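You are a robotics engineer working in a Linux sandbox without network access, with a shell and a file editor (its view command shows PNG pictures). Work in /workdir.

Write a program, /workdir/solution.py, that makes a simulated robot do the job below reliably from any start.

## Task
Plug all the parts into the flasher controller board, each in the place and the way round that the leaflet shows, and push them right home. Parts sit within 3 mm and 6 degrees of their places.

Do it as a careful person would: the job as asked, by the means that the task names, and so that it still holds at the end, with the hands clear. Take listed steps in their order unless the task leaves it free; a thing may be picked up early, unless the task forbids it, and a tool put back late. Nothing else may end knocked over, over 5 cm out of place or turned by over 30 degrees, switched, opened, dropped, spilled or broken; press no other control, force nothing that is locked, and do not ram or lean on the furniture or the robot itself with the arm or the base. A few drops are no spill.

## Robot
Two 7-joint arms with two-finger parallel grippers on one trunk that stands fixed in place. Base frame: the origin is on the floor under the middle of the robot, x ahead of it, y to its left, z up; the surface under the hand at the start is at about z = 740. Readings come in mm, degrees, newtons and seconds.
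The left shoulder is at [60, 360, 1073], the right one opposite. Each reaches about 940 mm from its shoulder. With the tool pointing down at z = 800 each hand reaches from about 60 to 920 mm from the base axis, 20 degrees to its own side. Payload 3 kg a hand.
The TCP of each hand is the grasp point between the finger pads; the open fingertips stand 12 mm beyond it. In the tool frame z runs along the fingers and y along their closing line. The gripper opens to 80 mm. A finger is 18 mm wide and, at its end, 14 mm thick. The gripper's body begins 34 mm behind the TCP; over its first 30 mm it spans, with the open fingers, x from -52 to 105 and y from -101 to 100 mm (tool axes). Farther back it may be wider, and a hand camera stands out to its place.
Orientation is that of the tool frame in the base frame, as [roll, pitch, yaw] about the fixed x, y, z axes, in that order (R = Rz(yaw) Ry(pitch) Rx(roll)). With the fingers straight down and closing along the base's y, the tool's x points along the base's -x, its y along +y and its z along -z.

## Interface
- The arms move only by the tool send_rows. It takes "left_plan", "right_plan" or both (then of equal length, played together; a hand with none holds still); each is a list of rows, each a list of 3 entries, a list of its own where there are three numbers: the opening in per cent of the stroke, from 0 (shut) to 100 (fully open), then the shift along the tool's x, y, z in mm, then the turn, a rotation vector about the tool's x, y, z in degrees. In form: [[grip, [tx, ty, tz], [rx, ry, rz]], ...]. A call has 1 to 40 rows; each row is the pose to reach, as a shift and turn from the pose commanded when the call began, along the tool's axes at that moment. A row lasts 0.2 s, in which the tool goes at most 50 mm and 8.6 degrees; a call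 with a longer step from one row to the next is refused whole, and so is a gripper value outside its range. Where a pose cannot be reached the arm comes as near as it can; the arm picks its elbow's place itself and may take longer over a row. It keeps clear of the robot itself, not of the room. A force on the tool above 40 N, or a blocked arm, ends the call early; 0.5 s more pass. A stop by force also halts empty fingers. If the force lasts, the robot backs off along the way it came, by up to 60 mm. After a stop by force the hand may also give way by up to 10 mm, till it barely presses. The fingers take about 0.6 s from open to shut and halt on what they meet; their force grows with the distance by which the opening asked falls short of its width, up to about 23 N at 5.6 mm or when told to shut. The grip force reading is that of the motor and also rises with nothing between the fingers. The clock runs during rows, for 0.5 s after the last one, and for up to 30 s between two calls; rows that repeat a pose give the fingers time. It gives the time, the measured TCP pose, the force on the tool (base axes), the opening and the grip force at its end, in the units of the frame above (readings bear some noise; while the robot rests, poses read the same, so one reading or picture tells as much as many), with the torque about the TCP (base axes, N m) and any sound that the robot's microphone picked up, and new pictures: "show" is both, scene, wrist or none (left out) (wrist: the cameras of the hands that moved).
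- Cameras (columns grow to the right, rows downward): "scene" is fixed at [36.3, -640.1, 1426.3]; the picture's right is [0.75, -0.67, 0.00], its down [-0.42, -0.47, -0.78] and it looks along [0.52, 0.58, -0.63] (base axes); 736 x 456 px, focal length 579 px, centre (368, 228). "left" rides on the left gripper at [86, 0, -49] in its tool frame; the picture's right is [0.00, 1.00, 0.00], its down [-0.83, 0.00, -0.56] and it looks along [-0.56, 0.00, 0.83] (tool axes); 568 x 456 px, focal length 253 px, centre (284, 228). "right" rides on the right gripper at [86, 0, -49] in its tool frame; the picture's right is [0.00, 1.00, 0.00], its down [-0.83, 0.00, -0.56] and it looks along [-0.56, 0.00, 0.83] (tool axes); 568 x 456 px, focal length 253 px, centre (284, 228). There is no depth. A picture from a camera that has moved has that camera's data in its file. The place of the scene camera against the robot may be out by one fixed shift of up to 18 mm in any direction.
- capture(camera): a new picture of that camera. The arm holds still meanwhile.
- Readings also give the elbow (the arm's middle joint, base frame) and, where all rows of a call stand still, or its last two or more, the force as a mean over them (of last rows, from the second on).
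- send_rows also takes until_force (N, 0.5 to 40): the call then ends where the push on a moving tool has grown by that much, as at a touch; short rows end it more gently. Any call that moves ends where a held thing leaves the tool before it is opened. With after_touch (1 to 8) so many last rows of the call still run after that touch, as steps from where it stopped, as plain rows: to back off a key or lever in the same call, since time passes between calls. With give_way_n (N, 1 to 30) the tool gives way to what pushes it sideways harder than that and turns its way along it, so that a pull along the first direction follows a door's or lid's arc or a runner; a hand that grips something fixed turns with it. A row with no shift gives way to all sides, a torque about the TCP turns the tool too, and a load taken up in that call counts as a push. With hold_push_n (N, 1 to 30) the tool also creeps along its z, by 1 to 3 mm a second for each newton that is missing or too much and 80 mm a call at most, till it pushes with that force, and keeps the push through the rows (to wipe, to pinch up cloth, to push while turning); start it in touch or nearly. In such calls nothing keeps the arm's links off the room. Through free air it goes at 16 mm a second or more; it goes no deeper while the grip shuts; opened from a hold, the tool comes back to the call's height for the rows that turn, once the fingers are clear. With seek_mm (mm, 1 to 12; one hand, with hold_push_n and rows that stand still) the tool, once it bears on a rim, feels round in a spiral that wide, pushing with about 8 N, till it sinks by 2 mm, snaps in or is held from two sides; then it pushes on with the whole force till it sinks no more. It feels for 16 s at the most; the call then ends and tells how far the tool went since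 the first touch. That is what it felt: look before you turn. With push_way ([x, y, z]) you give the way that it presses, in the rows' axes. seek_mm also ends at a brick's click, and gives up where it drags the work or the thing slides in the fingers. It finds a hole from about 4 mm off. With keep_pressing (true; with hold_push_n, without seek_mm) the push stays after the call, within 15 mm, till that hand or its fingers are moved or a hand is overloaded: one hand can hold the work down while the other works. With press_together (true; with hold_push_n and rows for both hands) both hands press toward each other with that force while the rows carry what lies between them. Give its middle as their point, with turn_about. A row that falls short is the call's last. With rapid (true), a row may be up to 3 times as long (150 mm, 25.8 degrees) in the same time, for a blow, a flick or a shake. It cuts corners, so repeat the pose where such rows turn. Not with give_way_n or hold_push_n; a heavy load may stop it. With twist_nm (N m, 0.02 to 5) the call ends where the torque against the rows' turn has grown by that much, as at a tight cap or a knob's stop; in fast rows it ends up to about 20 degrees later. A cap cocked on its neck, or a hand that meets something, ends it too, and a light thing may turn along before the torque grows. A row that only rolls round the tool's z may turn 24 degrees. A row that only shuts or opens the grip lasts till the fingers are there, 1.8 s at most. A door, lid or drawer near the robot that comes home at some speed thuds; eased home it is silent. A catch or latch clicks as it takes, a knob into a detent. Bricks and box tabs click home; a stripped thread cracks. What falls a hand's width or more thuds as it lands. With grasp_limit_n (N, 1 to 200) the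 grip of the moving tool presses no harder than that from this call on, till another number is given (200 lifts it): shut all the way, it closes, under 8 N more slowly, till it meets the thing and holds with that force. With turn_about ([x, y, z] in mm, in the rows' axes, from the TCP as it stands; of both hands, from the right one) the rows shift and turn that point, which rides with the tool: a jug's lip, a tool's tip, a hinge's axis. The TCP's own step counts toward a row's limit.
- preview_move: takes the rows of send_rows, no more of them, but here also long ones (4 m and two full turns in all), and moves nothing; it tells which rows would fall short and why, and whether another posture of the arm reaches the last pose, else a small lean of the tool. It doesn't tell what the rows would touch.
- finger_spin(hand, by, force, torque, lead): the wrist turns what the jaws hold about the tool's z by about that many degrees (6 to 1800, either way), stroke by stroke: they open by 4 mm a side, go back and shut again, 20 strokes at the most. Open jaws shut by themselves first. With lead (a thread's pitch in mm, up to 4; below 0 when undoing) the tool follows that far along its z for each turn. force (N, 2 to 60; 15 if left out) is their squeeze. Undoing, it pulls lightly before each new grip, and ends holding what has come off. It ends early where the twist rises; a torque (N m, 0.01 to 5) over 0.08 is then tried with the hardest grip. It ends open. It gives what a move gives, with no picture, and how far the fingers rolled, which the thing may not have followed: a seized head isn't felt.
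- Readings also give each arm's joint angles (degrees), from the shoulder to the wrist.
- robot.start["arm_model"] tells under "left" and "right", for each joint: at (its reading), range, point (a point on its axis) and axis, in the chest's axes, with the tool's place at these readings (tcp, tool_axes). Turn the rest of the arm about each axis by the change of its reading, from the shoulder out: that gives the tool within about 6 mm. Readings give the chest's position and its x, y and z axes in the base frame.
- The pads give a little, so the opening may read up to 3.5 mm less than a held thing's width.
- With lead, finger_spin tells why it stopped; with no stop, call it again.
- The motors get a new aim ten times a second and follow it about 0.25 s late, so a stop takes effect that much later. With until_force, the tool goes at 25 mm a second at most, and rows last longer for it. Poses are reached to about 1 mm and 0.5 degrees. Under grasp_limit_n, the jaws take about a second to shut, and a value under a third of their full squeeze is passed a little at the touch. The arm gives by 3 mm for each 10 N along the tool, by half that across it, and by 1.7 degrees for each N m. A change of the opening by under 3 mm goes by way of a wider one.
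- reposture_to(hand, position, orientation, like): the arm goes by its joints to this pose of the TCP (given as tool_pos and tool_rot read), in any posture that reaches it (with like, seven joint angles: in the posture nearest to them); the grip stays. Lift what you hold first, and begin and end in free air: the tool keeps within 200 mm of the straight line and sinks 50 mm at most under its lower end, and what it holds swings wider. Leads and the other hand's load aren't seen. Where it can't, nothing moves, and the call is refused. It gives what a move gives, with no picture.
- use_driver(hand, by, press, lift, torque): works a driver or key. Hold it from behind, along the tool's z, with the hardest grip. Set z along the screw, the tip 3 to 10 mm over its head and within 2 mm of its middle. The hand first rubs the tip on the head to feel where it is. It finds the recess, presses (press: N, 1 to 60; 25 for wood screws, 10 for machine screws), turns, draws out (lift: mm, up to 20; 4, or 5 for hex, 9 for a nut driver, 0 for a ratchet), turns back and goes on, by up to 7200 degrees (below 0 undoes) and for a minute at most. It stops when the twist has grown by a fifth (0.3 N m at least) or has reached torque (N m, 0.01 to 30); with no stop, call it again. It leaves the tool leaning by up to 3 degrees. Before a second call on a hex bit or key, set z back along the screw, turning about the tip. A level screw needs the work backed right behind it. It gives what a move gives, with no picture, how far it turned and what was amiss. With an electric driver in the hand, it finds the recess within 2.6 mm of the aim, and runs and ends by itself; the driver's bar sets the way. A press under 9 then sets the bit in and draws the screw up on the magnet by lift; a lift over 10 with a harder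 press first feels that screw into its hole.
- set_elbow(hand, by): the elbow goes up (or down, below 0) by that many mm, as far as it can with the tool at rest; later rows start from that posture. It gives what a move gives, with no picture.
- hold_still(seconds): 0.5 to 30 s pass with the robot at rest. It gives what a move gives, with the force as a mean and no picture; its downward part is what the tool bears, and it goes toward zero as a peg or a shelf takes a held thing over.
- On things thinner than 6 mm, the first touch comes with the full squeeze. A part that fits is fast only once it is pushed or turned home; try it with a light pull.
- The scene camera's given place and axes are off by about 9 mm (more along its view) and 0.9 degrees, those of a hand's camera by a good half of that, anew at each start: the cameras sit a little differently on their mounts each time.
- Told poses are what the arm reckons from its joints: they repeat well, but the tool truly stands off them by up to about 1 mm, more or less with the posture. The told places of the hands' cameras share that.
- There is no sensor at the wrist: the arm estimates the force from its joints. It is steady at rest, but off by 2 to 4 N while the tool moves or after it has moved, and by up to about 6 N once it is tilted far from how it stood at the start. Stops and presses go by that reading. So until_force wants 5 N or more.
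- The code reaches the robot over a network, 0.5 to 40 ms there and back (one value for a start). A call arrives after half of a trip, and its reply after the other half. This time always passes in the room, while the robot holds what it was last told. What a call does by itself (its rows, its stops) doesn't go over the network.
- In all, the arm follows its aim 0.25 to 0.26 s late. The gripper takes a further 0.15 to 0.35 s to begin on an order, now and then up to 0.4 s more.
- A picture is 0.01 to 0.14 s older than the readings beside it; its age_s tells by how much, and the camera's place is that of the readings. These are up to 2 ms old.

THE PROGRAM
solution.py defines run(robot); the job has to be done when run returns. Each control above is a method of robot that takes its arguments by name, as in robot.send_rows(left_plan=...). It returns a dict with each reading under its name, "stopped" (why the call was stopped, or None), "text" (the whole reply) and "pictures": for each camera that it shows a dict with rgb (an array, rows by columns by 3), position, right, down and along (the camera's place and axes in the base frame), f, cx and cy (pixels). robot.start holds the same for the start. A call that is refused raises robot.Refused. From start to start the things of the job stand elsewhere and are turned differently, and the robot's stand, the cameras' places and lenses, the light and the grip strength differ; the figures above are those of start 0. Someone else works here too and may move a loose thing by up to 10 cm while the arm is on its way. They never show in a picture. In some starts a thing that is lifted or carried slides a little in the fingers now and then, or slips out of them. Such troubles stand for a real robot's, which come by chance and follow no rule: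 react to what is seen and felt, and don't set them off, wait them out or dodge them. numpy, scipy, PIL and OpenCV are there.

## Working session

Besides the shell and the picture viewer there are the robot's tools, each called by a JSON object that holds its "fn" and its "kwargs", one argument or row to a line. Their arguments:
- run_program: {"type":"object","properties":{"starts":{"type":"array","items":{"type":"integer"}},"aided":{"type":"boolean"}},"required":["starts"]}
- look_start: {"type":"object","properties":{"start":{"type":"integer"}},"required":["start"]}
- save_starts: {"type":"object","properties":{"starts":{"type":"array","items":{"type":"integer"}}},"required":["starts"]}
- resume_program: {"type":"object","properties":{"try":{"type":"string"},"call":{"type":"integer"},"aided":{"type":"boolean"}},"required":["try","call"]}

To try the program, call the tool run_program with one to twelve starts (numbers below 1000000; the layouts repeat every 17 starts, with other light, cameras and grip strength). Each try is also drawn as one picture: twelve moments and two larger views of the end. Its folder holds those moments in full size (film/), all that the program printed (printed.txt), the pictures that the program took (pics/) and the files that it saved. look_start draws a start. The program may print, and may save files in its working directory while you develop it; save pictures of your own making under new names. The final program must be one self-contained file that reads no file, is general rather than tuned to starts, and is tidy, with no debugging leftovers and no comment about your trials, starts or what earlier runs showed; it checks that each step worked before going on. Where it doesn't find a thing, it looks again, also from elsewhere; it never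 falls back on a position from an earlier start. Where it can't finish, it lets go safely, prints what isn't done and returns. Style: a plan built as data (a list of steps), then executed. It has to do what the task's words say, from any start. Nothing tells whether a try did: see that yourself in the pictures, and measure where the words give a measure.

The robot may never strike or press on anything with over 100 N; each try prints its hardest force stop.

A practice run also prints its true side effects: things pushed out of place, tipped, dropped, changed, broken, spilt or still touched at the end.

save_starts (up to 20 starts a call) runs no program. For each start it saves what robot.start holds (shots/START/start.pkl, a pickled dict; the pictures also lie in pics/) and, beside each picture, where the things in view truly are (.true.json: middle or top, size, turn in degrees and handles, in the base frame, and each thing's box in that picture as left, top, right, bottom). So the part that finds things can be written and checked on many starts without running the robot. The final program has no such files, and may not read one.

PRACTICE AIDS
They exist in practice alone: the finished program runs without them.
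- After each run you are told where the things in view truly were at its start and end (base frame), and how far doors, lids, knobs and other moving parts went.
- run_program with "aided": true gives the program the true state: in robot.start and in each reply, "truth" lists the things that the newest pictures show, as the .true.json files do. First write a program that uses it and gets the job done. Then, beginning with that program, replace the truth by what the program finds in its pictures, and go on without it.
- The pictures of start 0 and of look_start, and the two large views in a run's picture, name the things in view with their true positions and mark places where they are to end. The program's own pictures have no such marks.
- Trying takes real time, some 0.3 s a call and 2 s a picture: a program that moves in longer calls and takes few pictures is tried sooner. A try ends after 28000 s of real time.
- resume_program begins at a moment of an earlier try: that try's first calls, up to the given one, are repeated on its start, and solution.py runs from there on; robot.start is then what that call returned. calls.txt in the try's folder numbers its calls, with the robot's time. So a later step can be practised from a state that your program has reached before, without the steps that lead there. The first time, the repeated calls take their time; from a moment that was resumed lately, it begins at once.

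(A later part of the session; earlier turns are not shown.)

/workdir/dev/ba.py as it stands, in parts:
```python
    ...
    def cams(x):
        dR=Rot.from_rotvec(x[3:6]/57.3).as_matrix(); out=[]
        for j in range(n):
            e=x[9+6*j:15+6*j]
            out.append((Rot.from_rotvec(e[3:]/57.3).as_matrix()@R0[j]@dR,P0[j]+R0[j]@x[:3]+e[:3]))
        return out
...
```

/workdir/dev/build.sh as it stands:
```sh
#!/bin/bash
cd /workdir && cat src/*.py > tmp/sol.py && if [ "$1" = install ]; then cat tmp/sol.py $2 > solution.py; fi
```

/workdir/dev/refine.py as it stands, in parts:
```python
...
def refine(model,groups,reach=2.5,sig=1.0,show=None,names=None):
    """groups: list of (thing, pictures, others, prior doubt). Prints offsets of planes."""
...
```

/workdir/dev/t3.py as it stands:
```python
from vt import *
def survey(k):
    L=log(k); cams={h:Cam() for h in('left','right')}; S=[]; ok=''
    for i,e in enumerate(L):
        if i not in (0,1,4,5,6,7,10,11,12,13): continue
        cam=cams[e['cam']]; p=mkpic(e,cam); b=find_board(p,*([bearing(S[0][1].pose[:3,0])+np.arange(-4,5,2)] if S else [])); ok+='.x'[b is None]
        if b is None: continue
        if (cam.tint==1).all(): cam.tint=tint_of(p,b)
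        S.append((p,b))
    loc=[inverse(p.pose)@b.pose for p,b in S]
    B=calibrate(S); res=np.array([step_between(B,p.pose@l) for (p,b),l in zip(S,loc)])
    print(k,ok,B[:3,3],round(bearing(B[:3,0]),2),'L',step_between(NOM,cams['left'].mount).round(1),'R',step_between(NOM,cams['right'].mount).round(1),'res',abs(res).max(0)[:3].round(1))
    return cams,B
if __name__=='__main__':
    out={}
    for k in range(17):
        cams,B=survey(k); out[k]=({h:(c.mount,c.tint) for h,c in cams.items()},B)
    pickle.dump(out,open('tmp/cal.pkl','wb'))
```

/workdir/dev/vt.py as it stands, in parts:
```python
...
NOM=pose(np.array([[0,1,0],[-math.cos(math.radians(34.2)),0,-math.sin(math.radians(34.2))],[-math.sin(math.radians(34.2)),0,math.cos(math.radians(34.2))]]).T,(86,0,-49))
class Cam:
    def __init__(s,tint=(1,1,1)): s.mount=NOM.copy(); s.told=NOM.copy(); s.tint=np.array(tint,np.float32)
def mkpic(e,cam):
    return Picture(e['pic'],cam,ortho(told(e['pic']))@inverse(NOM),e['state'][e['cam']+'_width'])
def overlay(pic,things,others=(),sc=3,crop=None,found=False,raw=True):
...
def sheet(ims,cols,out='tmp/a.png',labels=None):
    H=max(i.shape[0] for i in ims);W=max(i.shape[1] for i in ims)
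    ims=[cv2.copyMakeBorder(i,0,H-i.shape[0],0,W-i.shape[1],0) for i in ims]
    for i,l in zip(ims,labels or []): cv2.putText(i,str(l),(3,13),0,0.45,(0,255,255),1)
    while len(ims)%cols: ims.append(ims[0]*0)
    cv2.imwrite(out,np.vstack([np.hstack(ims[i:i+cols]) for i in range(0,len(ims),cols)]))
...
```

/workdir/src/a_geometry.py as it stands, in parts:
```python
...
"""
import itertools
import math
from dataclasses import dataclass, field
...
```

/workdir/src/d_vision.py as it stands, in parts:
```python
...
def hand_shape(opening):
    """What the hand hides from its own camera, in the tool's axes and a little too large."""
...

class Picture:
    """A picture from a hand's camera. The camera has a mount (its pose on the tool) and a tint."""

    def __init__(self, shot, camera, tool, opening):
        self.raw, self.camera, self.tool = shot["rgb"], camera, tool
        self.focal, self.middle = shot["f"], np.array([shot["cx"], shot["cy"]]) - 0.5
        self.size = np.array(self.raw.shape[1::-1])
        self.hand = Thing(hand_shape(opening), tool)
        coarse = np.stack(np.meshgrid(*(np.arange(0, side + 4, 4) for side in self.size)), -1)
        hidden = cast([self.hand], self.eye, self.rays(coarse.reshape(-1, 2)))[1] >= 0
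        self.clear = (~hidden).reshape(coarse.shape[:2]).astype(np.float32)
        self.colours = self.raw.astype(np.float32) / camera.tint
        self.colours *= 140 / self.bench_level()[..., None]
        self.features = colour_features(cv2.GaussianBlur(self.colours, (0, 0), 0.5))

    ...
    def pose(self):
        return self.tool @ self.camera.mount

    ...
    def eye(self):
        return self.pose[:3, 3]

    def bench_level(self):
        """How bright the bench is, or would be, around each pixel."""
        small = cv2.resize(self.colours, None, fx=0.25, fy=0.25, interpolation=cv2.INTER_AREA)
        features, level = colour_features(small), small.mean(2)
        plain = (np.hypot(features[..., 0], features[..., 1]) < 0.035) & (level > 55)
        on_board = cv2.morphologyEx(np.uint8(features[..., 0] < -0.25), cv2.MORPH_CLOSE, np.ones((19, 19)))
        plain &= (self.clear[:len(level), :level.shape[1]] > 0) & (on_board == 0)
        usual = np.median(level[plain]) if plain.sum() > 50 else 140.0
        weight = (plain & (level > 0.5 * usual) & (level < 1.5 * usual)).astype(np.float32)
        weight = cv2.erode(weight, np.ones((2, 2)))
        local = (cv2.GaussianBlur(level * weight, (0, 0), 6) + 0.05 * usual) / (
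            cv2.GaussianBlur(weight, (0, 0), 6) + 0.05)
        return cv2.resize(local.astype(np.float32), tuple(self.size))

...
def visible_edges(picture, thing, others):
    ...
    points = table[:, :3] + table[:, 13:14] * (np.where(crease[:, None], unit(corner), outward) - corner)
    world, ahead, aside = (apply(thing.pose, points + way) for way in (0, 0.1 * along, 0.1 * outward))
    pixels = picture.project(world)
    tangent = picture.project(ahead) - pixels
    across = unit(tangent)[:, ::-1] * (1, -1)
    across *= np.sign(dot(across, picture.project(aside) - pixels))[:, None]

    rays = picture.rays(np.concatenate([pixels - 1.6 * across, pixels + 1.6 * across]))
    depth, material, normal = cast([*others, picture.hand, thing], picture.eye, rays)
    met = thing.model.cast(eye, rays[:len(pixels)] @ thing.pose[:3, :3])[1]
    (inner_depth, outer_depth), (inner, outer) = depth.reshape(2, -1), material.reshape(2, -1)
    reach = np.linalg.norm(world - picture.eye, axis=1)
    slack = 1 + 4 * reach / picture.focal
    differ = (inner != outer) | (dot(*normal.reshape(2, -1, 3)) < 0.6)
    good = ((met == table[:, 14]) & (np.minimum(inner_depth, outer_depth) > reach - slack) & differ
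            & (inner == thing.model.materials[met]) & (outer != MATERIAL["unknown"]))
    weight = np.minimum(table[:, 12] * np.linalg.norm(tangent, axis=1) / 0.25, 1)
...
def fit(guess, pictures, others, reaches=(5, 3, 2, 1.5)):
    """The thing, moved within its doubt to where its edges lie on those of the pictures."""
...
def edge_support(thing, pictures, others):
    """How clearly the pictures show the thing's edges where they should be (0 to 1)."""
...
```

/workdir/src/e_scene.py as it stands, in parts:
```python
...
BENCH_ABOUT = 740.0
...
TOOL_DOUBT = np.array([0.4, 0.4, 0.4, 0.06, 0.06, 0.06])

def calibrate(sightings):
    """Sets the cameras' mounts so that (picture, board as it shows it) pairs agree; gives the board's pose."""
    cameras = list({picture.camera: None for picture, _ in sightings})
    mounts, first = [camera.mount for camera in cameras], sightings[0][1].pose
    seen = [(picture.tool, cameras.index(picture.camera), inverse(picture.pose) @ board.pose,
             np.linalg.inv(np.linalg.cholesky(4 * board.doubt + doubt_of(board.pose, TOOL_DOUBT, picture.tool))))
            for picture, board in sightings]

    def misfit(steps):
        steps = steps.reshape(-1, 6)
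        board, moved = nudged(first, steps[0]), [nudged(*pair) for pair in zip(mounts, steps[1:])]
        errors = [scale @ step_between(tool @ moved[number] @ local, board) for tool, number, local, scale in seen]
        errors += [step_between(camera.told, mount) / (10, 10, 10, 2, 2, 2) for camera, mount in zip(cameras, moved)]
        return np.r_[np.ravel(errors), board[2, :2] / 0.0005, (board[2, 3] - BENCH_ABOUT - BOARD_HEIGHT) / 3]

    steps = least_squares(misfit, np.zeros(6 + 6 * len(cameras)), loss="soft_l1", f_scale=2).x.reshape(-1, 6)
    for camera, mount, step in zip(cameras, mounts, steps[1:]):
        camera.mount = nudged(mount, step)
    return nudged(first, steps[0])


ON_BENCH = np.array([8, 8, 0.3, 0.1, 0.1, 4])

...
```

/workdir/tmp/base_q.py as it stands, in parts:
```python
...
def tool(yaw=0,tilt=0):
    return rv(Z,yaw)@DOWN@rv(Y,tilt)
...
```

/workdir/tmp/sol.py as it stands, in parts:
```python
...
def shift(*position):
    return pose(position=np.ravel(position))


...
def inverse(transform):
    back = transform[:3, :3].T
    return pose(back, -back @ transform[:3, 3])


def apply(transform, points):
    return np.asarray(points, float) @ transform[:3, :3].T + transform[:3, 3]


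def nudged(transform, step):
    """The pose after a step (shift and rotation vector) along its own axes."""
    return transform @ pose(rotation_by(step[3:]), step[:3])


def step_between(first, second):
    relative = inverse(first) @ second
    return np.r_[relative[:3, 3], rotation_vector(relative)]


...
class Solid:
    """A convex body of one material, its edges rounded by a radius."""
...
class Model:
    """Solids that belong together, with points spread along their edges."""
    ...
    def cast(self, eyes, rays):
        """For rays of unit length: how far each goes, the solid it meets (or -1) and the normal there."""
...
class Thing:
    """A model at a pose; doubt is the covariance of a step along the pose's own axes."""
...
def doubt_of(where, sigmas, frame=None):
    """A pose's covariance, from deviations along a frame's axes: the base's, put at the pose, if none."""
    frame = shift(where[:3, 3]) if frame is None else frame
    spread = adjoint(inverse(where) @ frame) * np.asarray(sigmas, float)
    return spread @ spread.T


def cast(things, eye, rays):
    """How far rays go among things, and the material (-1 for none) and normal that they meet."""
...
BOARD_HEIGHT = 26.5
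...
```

View /workdir/tmp/a.png

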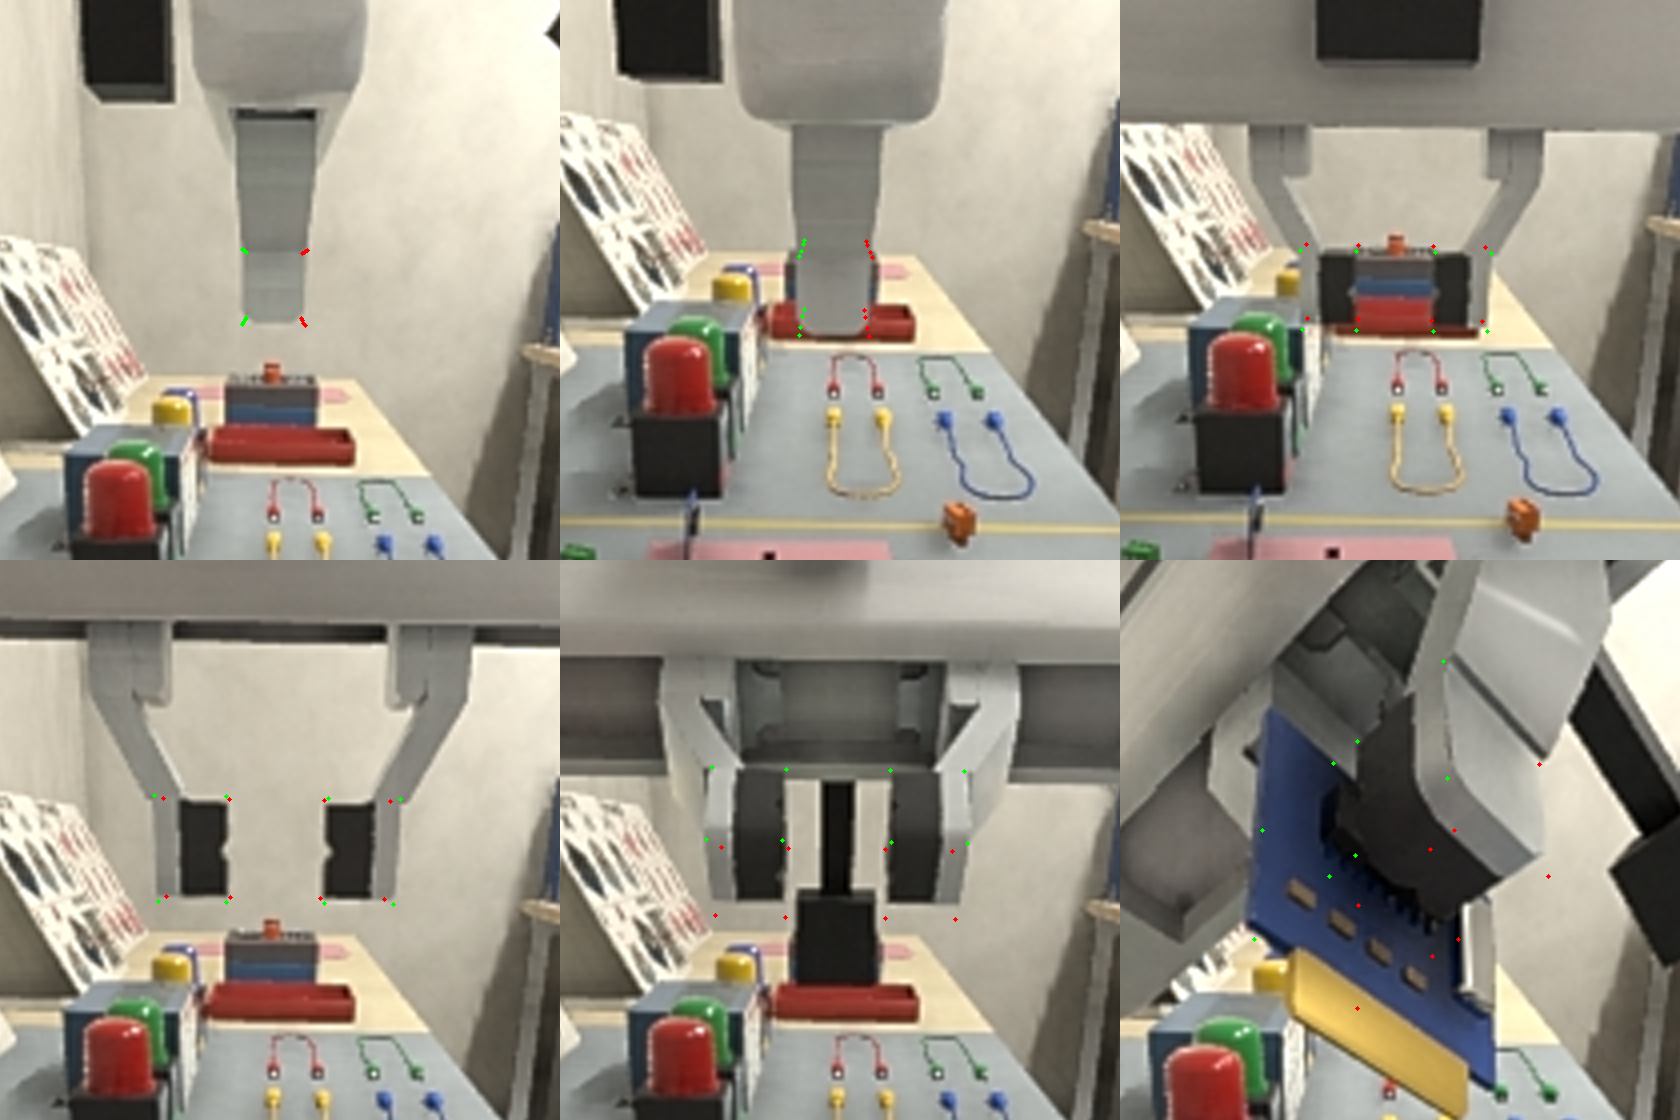

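```bash
cd /workdir && python3 - <<'E'
s=open('src/d_vision.py').read()
s=s.replace('''class Picture:''','''def fingertips(opening):
    """The dark pads and their pale backs, in the tool's axes."""
    outline = [(side * x, z) for side in (-1, 1) for x, z in ((8.7, -6), (8.7, 8.3), (7.6, 10.6), (5.2, 11.6))]
    return Model([Solid([(x, side * (opening / 2 + y), z) for x, z in outline for y in layer], material)
                  for side in (-1, 1) for layer, material in (((0.5, 9.5), "black"), ((9.5, 14), "metal"))])


class Picture:''')
s=s.replace("self.hand = Thing(hand_shape(opening), tool)","self.opening, self.hand = opening, [Thing(hand_shape(opening), tool)]")
s=s.replace("cast([self.hand], self.eye","cast(self.hand, self.eye").replace("[*others, picture.hand, thing]","[*others, *picture.hand, thing]")
s=s.replace('''    def bench_level(self):''','''    def taken_from(self, tool):
        """The same picture with the tool put at another pose, for things that ride with the tool."""
        moved = copy.copy(self)
        moved.tool, moved.hand = tool, [Thing(part.model, tool) for part in self.hand]
        return moved

    def bench_level(self):''')
open('src/d_vision.py','w').write(s)
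s=open('src/a_geometry.py').read()
s=s.replace("import itertools\n","import copy\nimport itertools\n")
open('src/a_geometry.py','w').write(s)
E
cat > dev/t5.py <<'E'
from refine import *
C=pickle.load(open('tmp/cal.pkl','rb')); G=[]; ims=[]; M=fingertips(79.8); res=[]
for k in range(17):
    L=log(k); dz=C[k][1][2,3]-766.4
    for h,idx in(('left',(3,4,5,6,7)),('right',(8,9,10,11,12))):
        cam=Cam(C[k][0][h][1]); cam.mount=C[k][0][h][0].copy(); cam.mount[:3,3]+=dz*np.array([-.3,0,.95])
        P=[mkpic(L[i],cam).taken_from(np.eye(4)) for i in idx]
        for p in P: p.hand=[]
        t=fit(Thing(M,np.eye(4),doubt_of(np.eye(4),[3,3,3,.01,.01,.01])),P,[],(8,5,3,2,1.5)); res.append(t.pose[:3,3])
        G.append((t,P,[],doubt_of(np.eye(4),[.7,.7,.7,.01,.01,.01])))
        if k in(1,8,10) and h=='right' or (k,h)==(10,'left'): ims.append(overlay(P[2],[t],[],3,(60,290,510,410),True))
res=np.array(res); print(res.mean(0),res.std(0)); print([L[i]['state']['left_width'] for i in range(8)])
d=refine(M,G,2.5); sheet(ims,1)
E
cd dev && python3 t5.py
```

```text
[0.08 0.01 0.23] [0.33 0.59 0.5 ]
[80.0, 80.0, 80.0, 80.0, 80.0, 80.0, 80.0, 80.0]
0 black x -9.41 9.32 | y -49.06 -40.35 | z -5.75 11.59
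1 metal x -9.13 9.58 | y -53.85 -48.90 | z -5.82 11.60?
2 black x -9.31 9.48 | y 40.34 48.93 | z -5.80 11.62
3 metal x -9.37 9.37 | y 49.02 54.03 | z -5.72 11.60?
```

View /workdir/tmp/a.png

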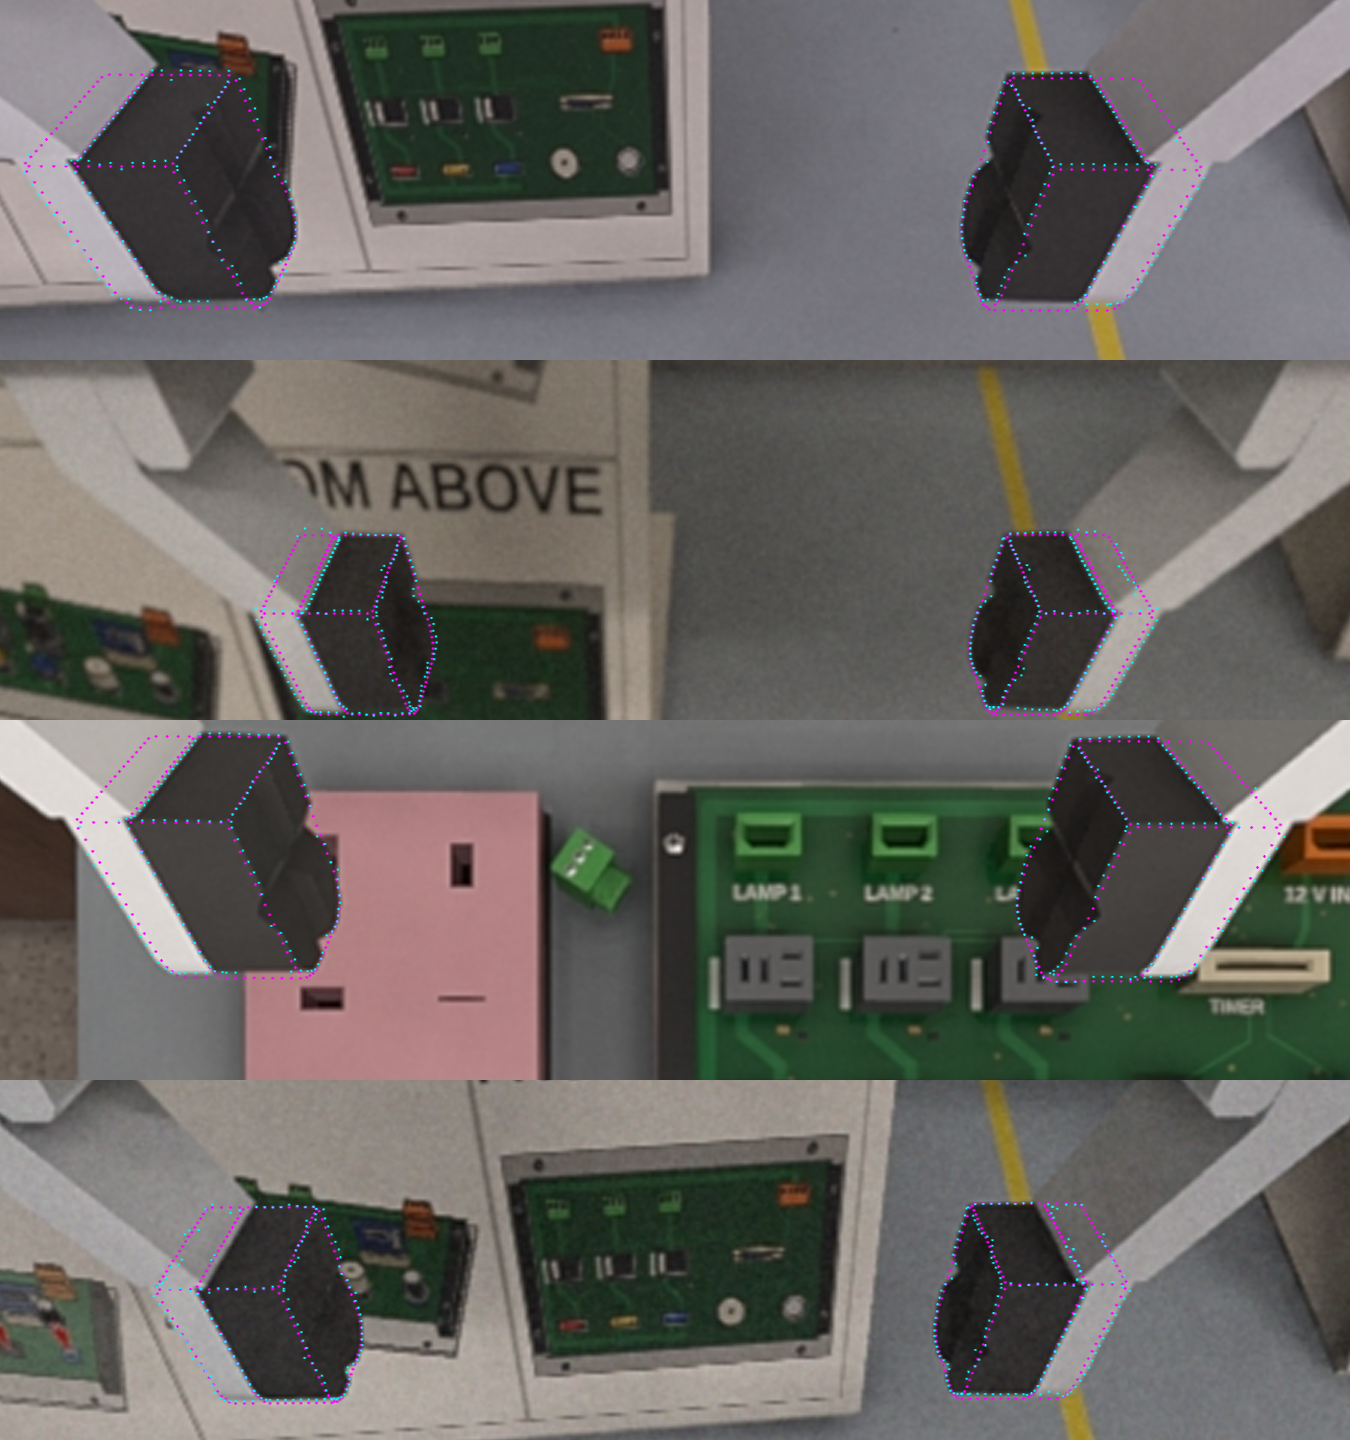

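```bash
cd /workdir && python3 - <<'E'
s=open('src/d_vision.py').read()
a=s.index('def fingertips'); b=s.index('class Picture:')
s=s[:a]+'''def pads(opening):
    """The dark finger pads, in the tool's axes."""
    outline = [(side * x, z) for side in (-1, 1) for x, z in ((9, -5.8), (9, 7), (7.6, 10), (4.6, 11.5))]
    return Model([Solid([(x, side * (opening / 2 + y), z) for x, z in outline for y in (0.4, 9.1)], "black")
                  for side in (-1, 1)])


'''+s[b:]
open('src/d_vision.py','w').write(s)
s=open('src/e_scene.py').read()
a=s.index('def calibrate'); b=s.index('ON_BENCH =')
s=s[:a]+'''def centre_on_pads(camera, pictures):
    """Shifts a camera's mount so that the open fingers lie where its pictures show them."""
    riding = [picture.taken_from(np.eye(4)) for picture in pictures if picture.camera is camera]
    for picture in riding:
        picture.hand = []
    guess = Thing(pads(riding[0].opening), np.eye(4), doubt_of(np.eye(4), (3, 3, 3, 0.01, 0.01, 0.01)))
    found = fit(guess, riding, [], (9, 6, 4, 2, 1.5))
    if edge_support(found, riding, []) > 0.25:
        camera.mount = shift(-found.pose[:3, 3]) @ camera.mount
        camera.pad_point = apply(inverse(camera.mount), np.zeros(3))


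def calibrate(sightings):
    """Sets the cameras' mounts so that their sightings of the board agree, and gives the board's pose.

    A sighting is a picture, the board's pose in that camera's axes, and the doubt of that pose.
    """
    cameras = list({picture.camera: None for picture, *_ in sightings})
    mounts, first = [camera.mount for camera in cameras], sightings[0][0].pose @ sightings[0][1]
    scales = [np.linalg.inv(np.linalg.cholesky(4 * doubt + doubt_of(first, TOOL_DOUBT, picture.tool)))
              for picture, _, doubt in sightings]

    def settle(steps):
        for camera, mount, step in zip(cameras, mounts, steps.reshape(-1, 6)[1:]):
            camera.mount = nudged(mount, step)
        return nudged(first, steps[:6])

    def misfit(steps):
        board = settle(steps)
        errors = [scale @ step_between(picture.pose @ local, board)
                  for (picture, local, _), scale in zip(sightings, scales)]
        errors += [step_between(camera.told, camera.mount) / (10, 10, 10, 2, 2, 2) for camera in cameras]
        errors += [apply(camera.mount, camera.pad_point) / 0.1 for camera in cameras if camera.pad_point is not None]
        return np.concatenate([*errors, board[2, :2] / 0.0005, [(board[2, 3] - BENCH_ABOUT - BOARD_HEIGHT) / 2]])

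    return settle(least_squares(misfit, np.zeros(6 + 6 * len(cameras)), loss="soft_l1", f_scale=2).x)


'''+s[b:]
open('src/e_scene.py','w').write(s)
s=open('dev/vt.py').read()
s=s.replace("s.told=NOM.copy();","s.told=NOM.copy(); s.pad_point=None;")
open('dev/vt.py','w').write(s)
s=open('dev/t3.py').read()
a=s.index("    loc=["); b=s.index("    print(k")
s=s[:a]+'''    S=[(p,inverse(p.pose)@b.pose,b.doubt) for p,b in S]
    calibrate(S)
    for c in cams.values(): centre_on_pads(c,[s[0] for s in S])
    B=calibrate(S); res=np.array([step_between(B,p.pose@l) for p,l,_ in S])
'''+s[b:]
open('dev/t3.py','w').write(s)
E
cd dev && sed -i 's/fingertips(79.8)/pads(80)/; s/dz=C\[k\]\[1\]\[2,3\]-766.4/dz=0/' t5.py && python3 t3.py && python3 t5.py
```

```text
0 .......... [533.24 -79.85 766.92] -90.03 L [ 0.6  1.2 -2.8  0.7 -0.1 -0.7] R [-0.1  0.6 -1.6  0.1  0.5 -0. ] res [1.1 0.4 1.7]
1 .......... [683.37  19.51 766.87] -89.86 L [-0.8 -0.9 -1.4  0.   0.   0.6] R [-6.   5.1  9.7  0.1 -0.  -0.2] res [0.9 0.7 1.8]
2 .......... [532.83 120.06 767.1 ] -90.13 L [ 0.6 -5.9  2.6  0.3 -0.2  0.4] R [  0.9  -0.3 -10.4  -0.2   0.4  -0. ] res [0.6 0.8 4. ]
3 .......... [683.25 -79.98 766.61] -89.94 L [ 0.1 -2.7 -2.  -0.3 -0.2  0.1] R [-0.2 -1.  -1.2  0.3  0.5 -0.6] res [0.9 0.6 0.6]
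4 .......... [582.97 119.49 766.51] -89.89 L [ 2.4  2.1 -3.6  0.5 -0.1 -0.3] R [-3.9 -1.4 -6.9 -0.3  0.2 -0.1] res [0.9 0.3 0.9]
5 .......... [583.11  20.41 766.41] -89.85 L [2.9 0.3 3.8 0.  0.  0.3] R [ 0.6 -1.1  7.6 -0.7 -0.1  0. ] res [1.  0.3 1.6]
6 .......... [532.72 119.59 767.12] -89.93 L [-2.3 -0.4  1.7  0.1  0.4  0.1] R [-5.  -4.2 -6.9  0.3 -0.1  0.3] res [0.7 0.4 0.8]
7 .......... [733.67 -80.26 766.36] -89.92 L [-4.6  1.8 -7.4 -0.5  0.3  0. ] R [ 1.5 -0.7 -1.5  0.1  0.5  0.1] res [1.6 0.5 1.8]
8 .......... [533.16 120.56 766.81] -90.04 L [-0.9  0.3  2.9 -0.5  0.3 -0.3] R [  3.5   3.7 -12.1  -0.5  -0.   -0. ] res [0.5 0.4 1.4]
9 .......... [633.54  70.72 766.85] -90.03 L [ 1.6 -0.  -8.7 -0.3  0.5 -0. ] R [ 1.6 -1.5  5.2  0.2 -0.4 -0.3] res [0.8 0.4 1.1]
10 .......... [633.59 -30.52 766.65] -90.0 L [ 0.4  0.6 11.4  0.2 -0.3 -0.1] R [-3.2  2.3 -5.7  0.2 -0.3  0.5] res [0.6 0.5 0.5]
11 .......... [682.6   19.82 767.02] -90.03 L [-2.3  0.5 -8.3  0.4 -0.   0.4] R [-1.   4.6  6.9 -0.2 -0.3 -0.2] res [0.6 0.5 1.2]
12 .......... [582.92  70.53 766.81] -90.03 L [ 3.7 -0.6  0.4 -0.4  0.4 -0. ] R [ 1.7 -1.9 -5.7  0.2 -0.1  0.1] res [1.2 0.3 1.9]
13 .......... [482.81  69.81 766.67] -90.05 L [-3.5 -6.6  6.4  0.3 -0.4  0.4] R [ 0.2  1.3  1.4 -0.3  0.3  0.1] res [1.1 0.4 1.2]
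14 .......... [633.28 -30.27 766.61] -90.09 L [-1.1  3.6  7.7  0.4 -0.1  0.3] R [ 5.8  6.  -4.9 -0.3  0.2  0.4] res [1.4 0.4 0.6]
15 .......... [583.21  20.12 766.77] -90.0 L [ 2.2 -3.1  4.9 -0.  -0.2  0. ] R [ 4.  -1.4  3.2 -0.3 -0.  -0.4] res [1.3 0.3 2. ]
16 .......... [633.11  19.86 766.51] -89.96 L [ 2.3 -0.   7.6 -0.2 -0.  -0.1] R [-0.7 -1.7 -6.6  0.2 -0.1  0.1] res [0.6 0.4 0.6]
[ 0.02 -0.01 -0.  ] [0.08 0.09 0.06]
[80.0, 80.0, 80.0, 80.0, 80.0, 80.0, 80.0, 80.0]
0 black x -9.04 9.78 | y -48.86 -40.24 | z -6.00 11.31
1 black x -9.43 9.49 | y 40.43 49.03 | z -5.82 11.64
```

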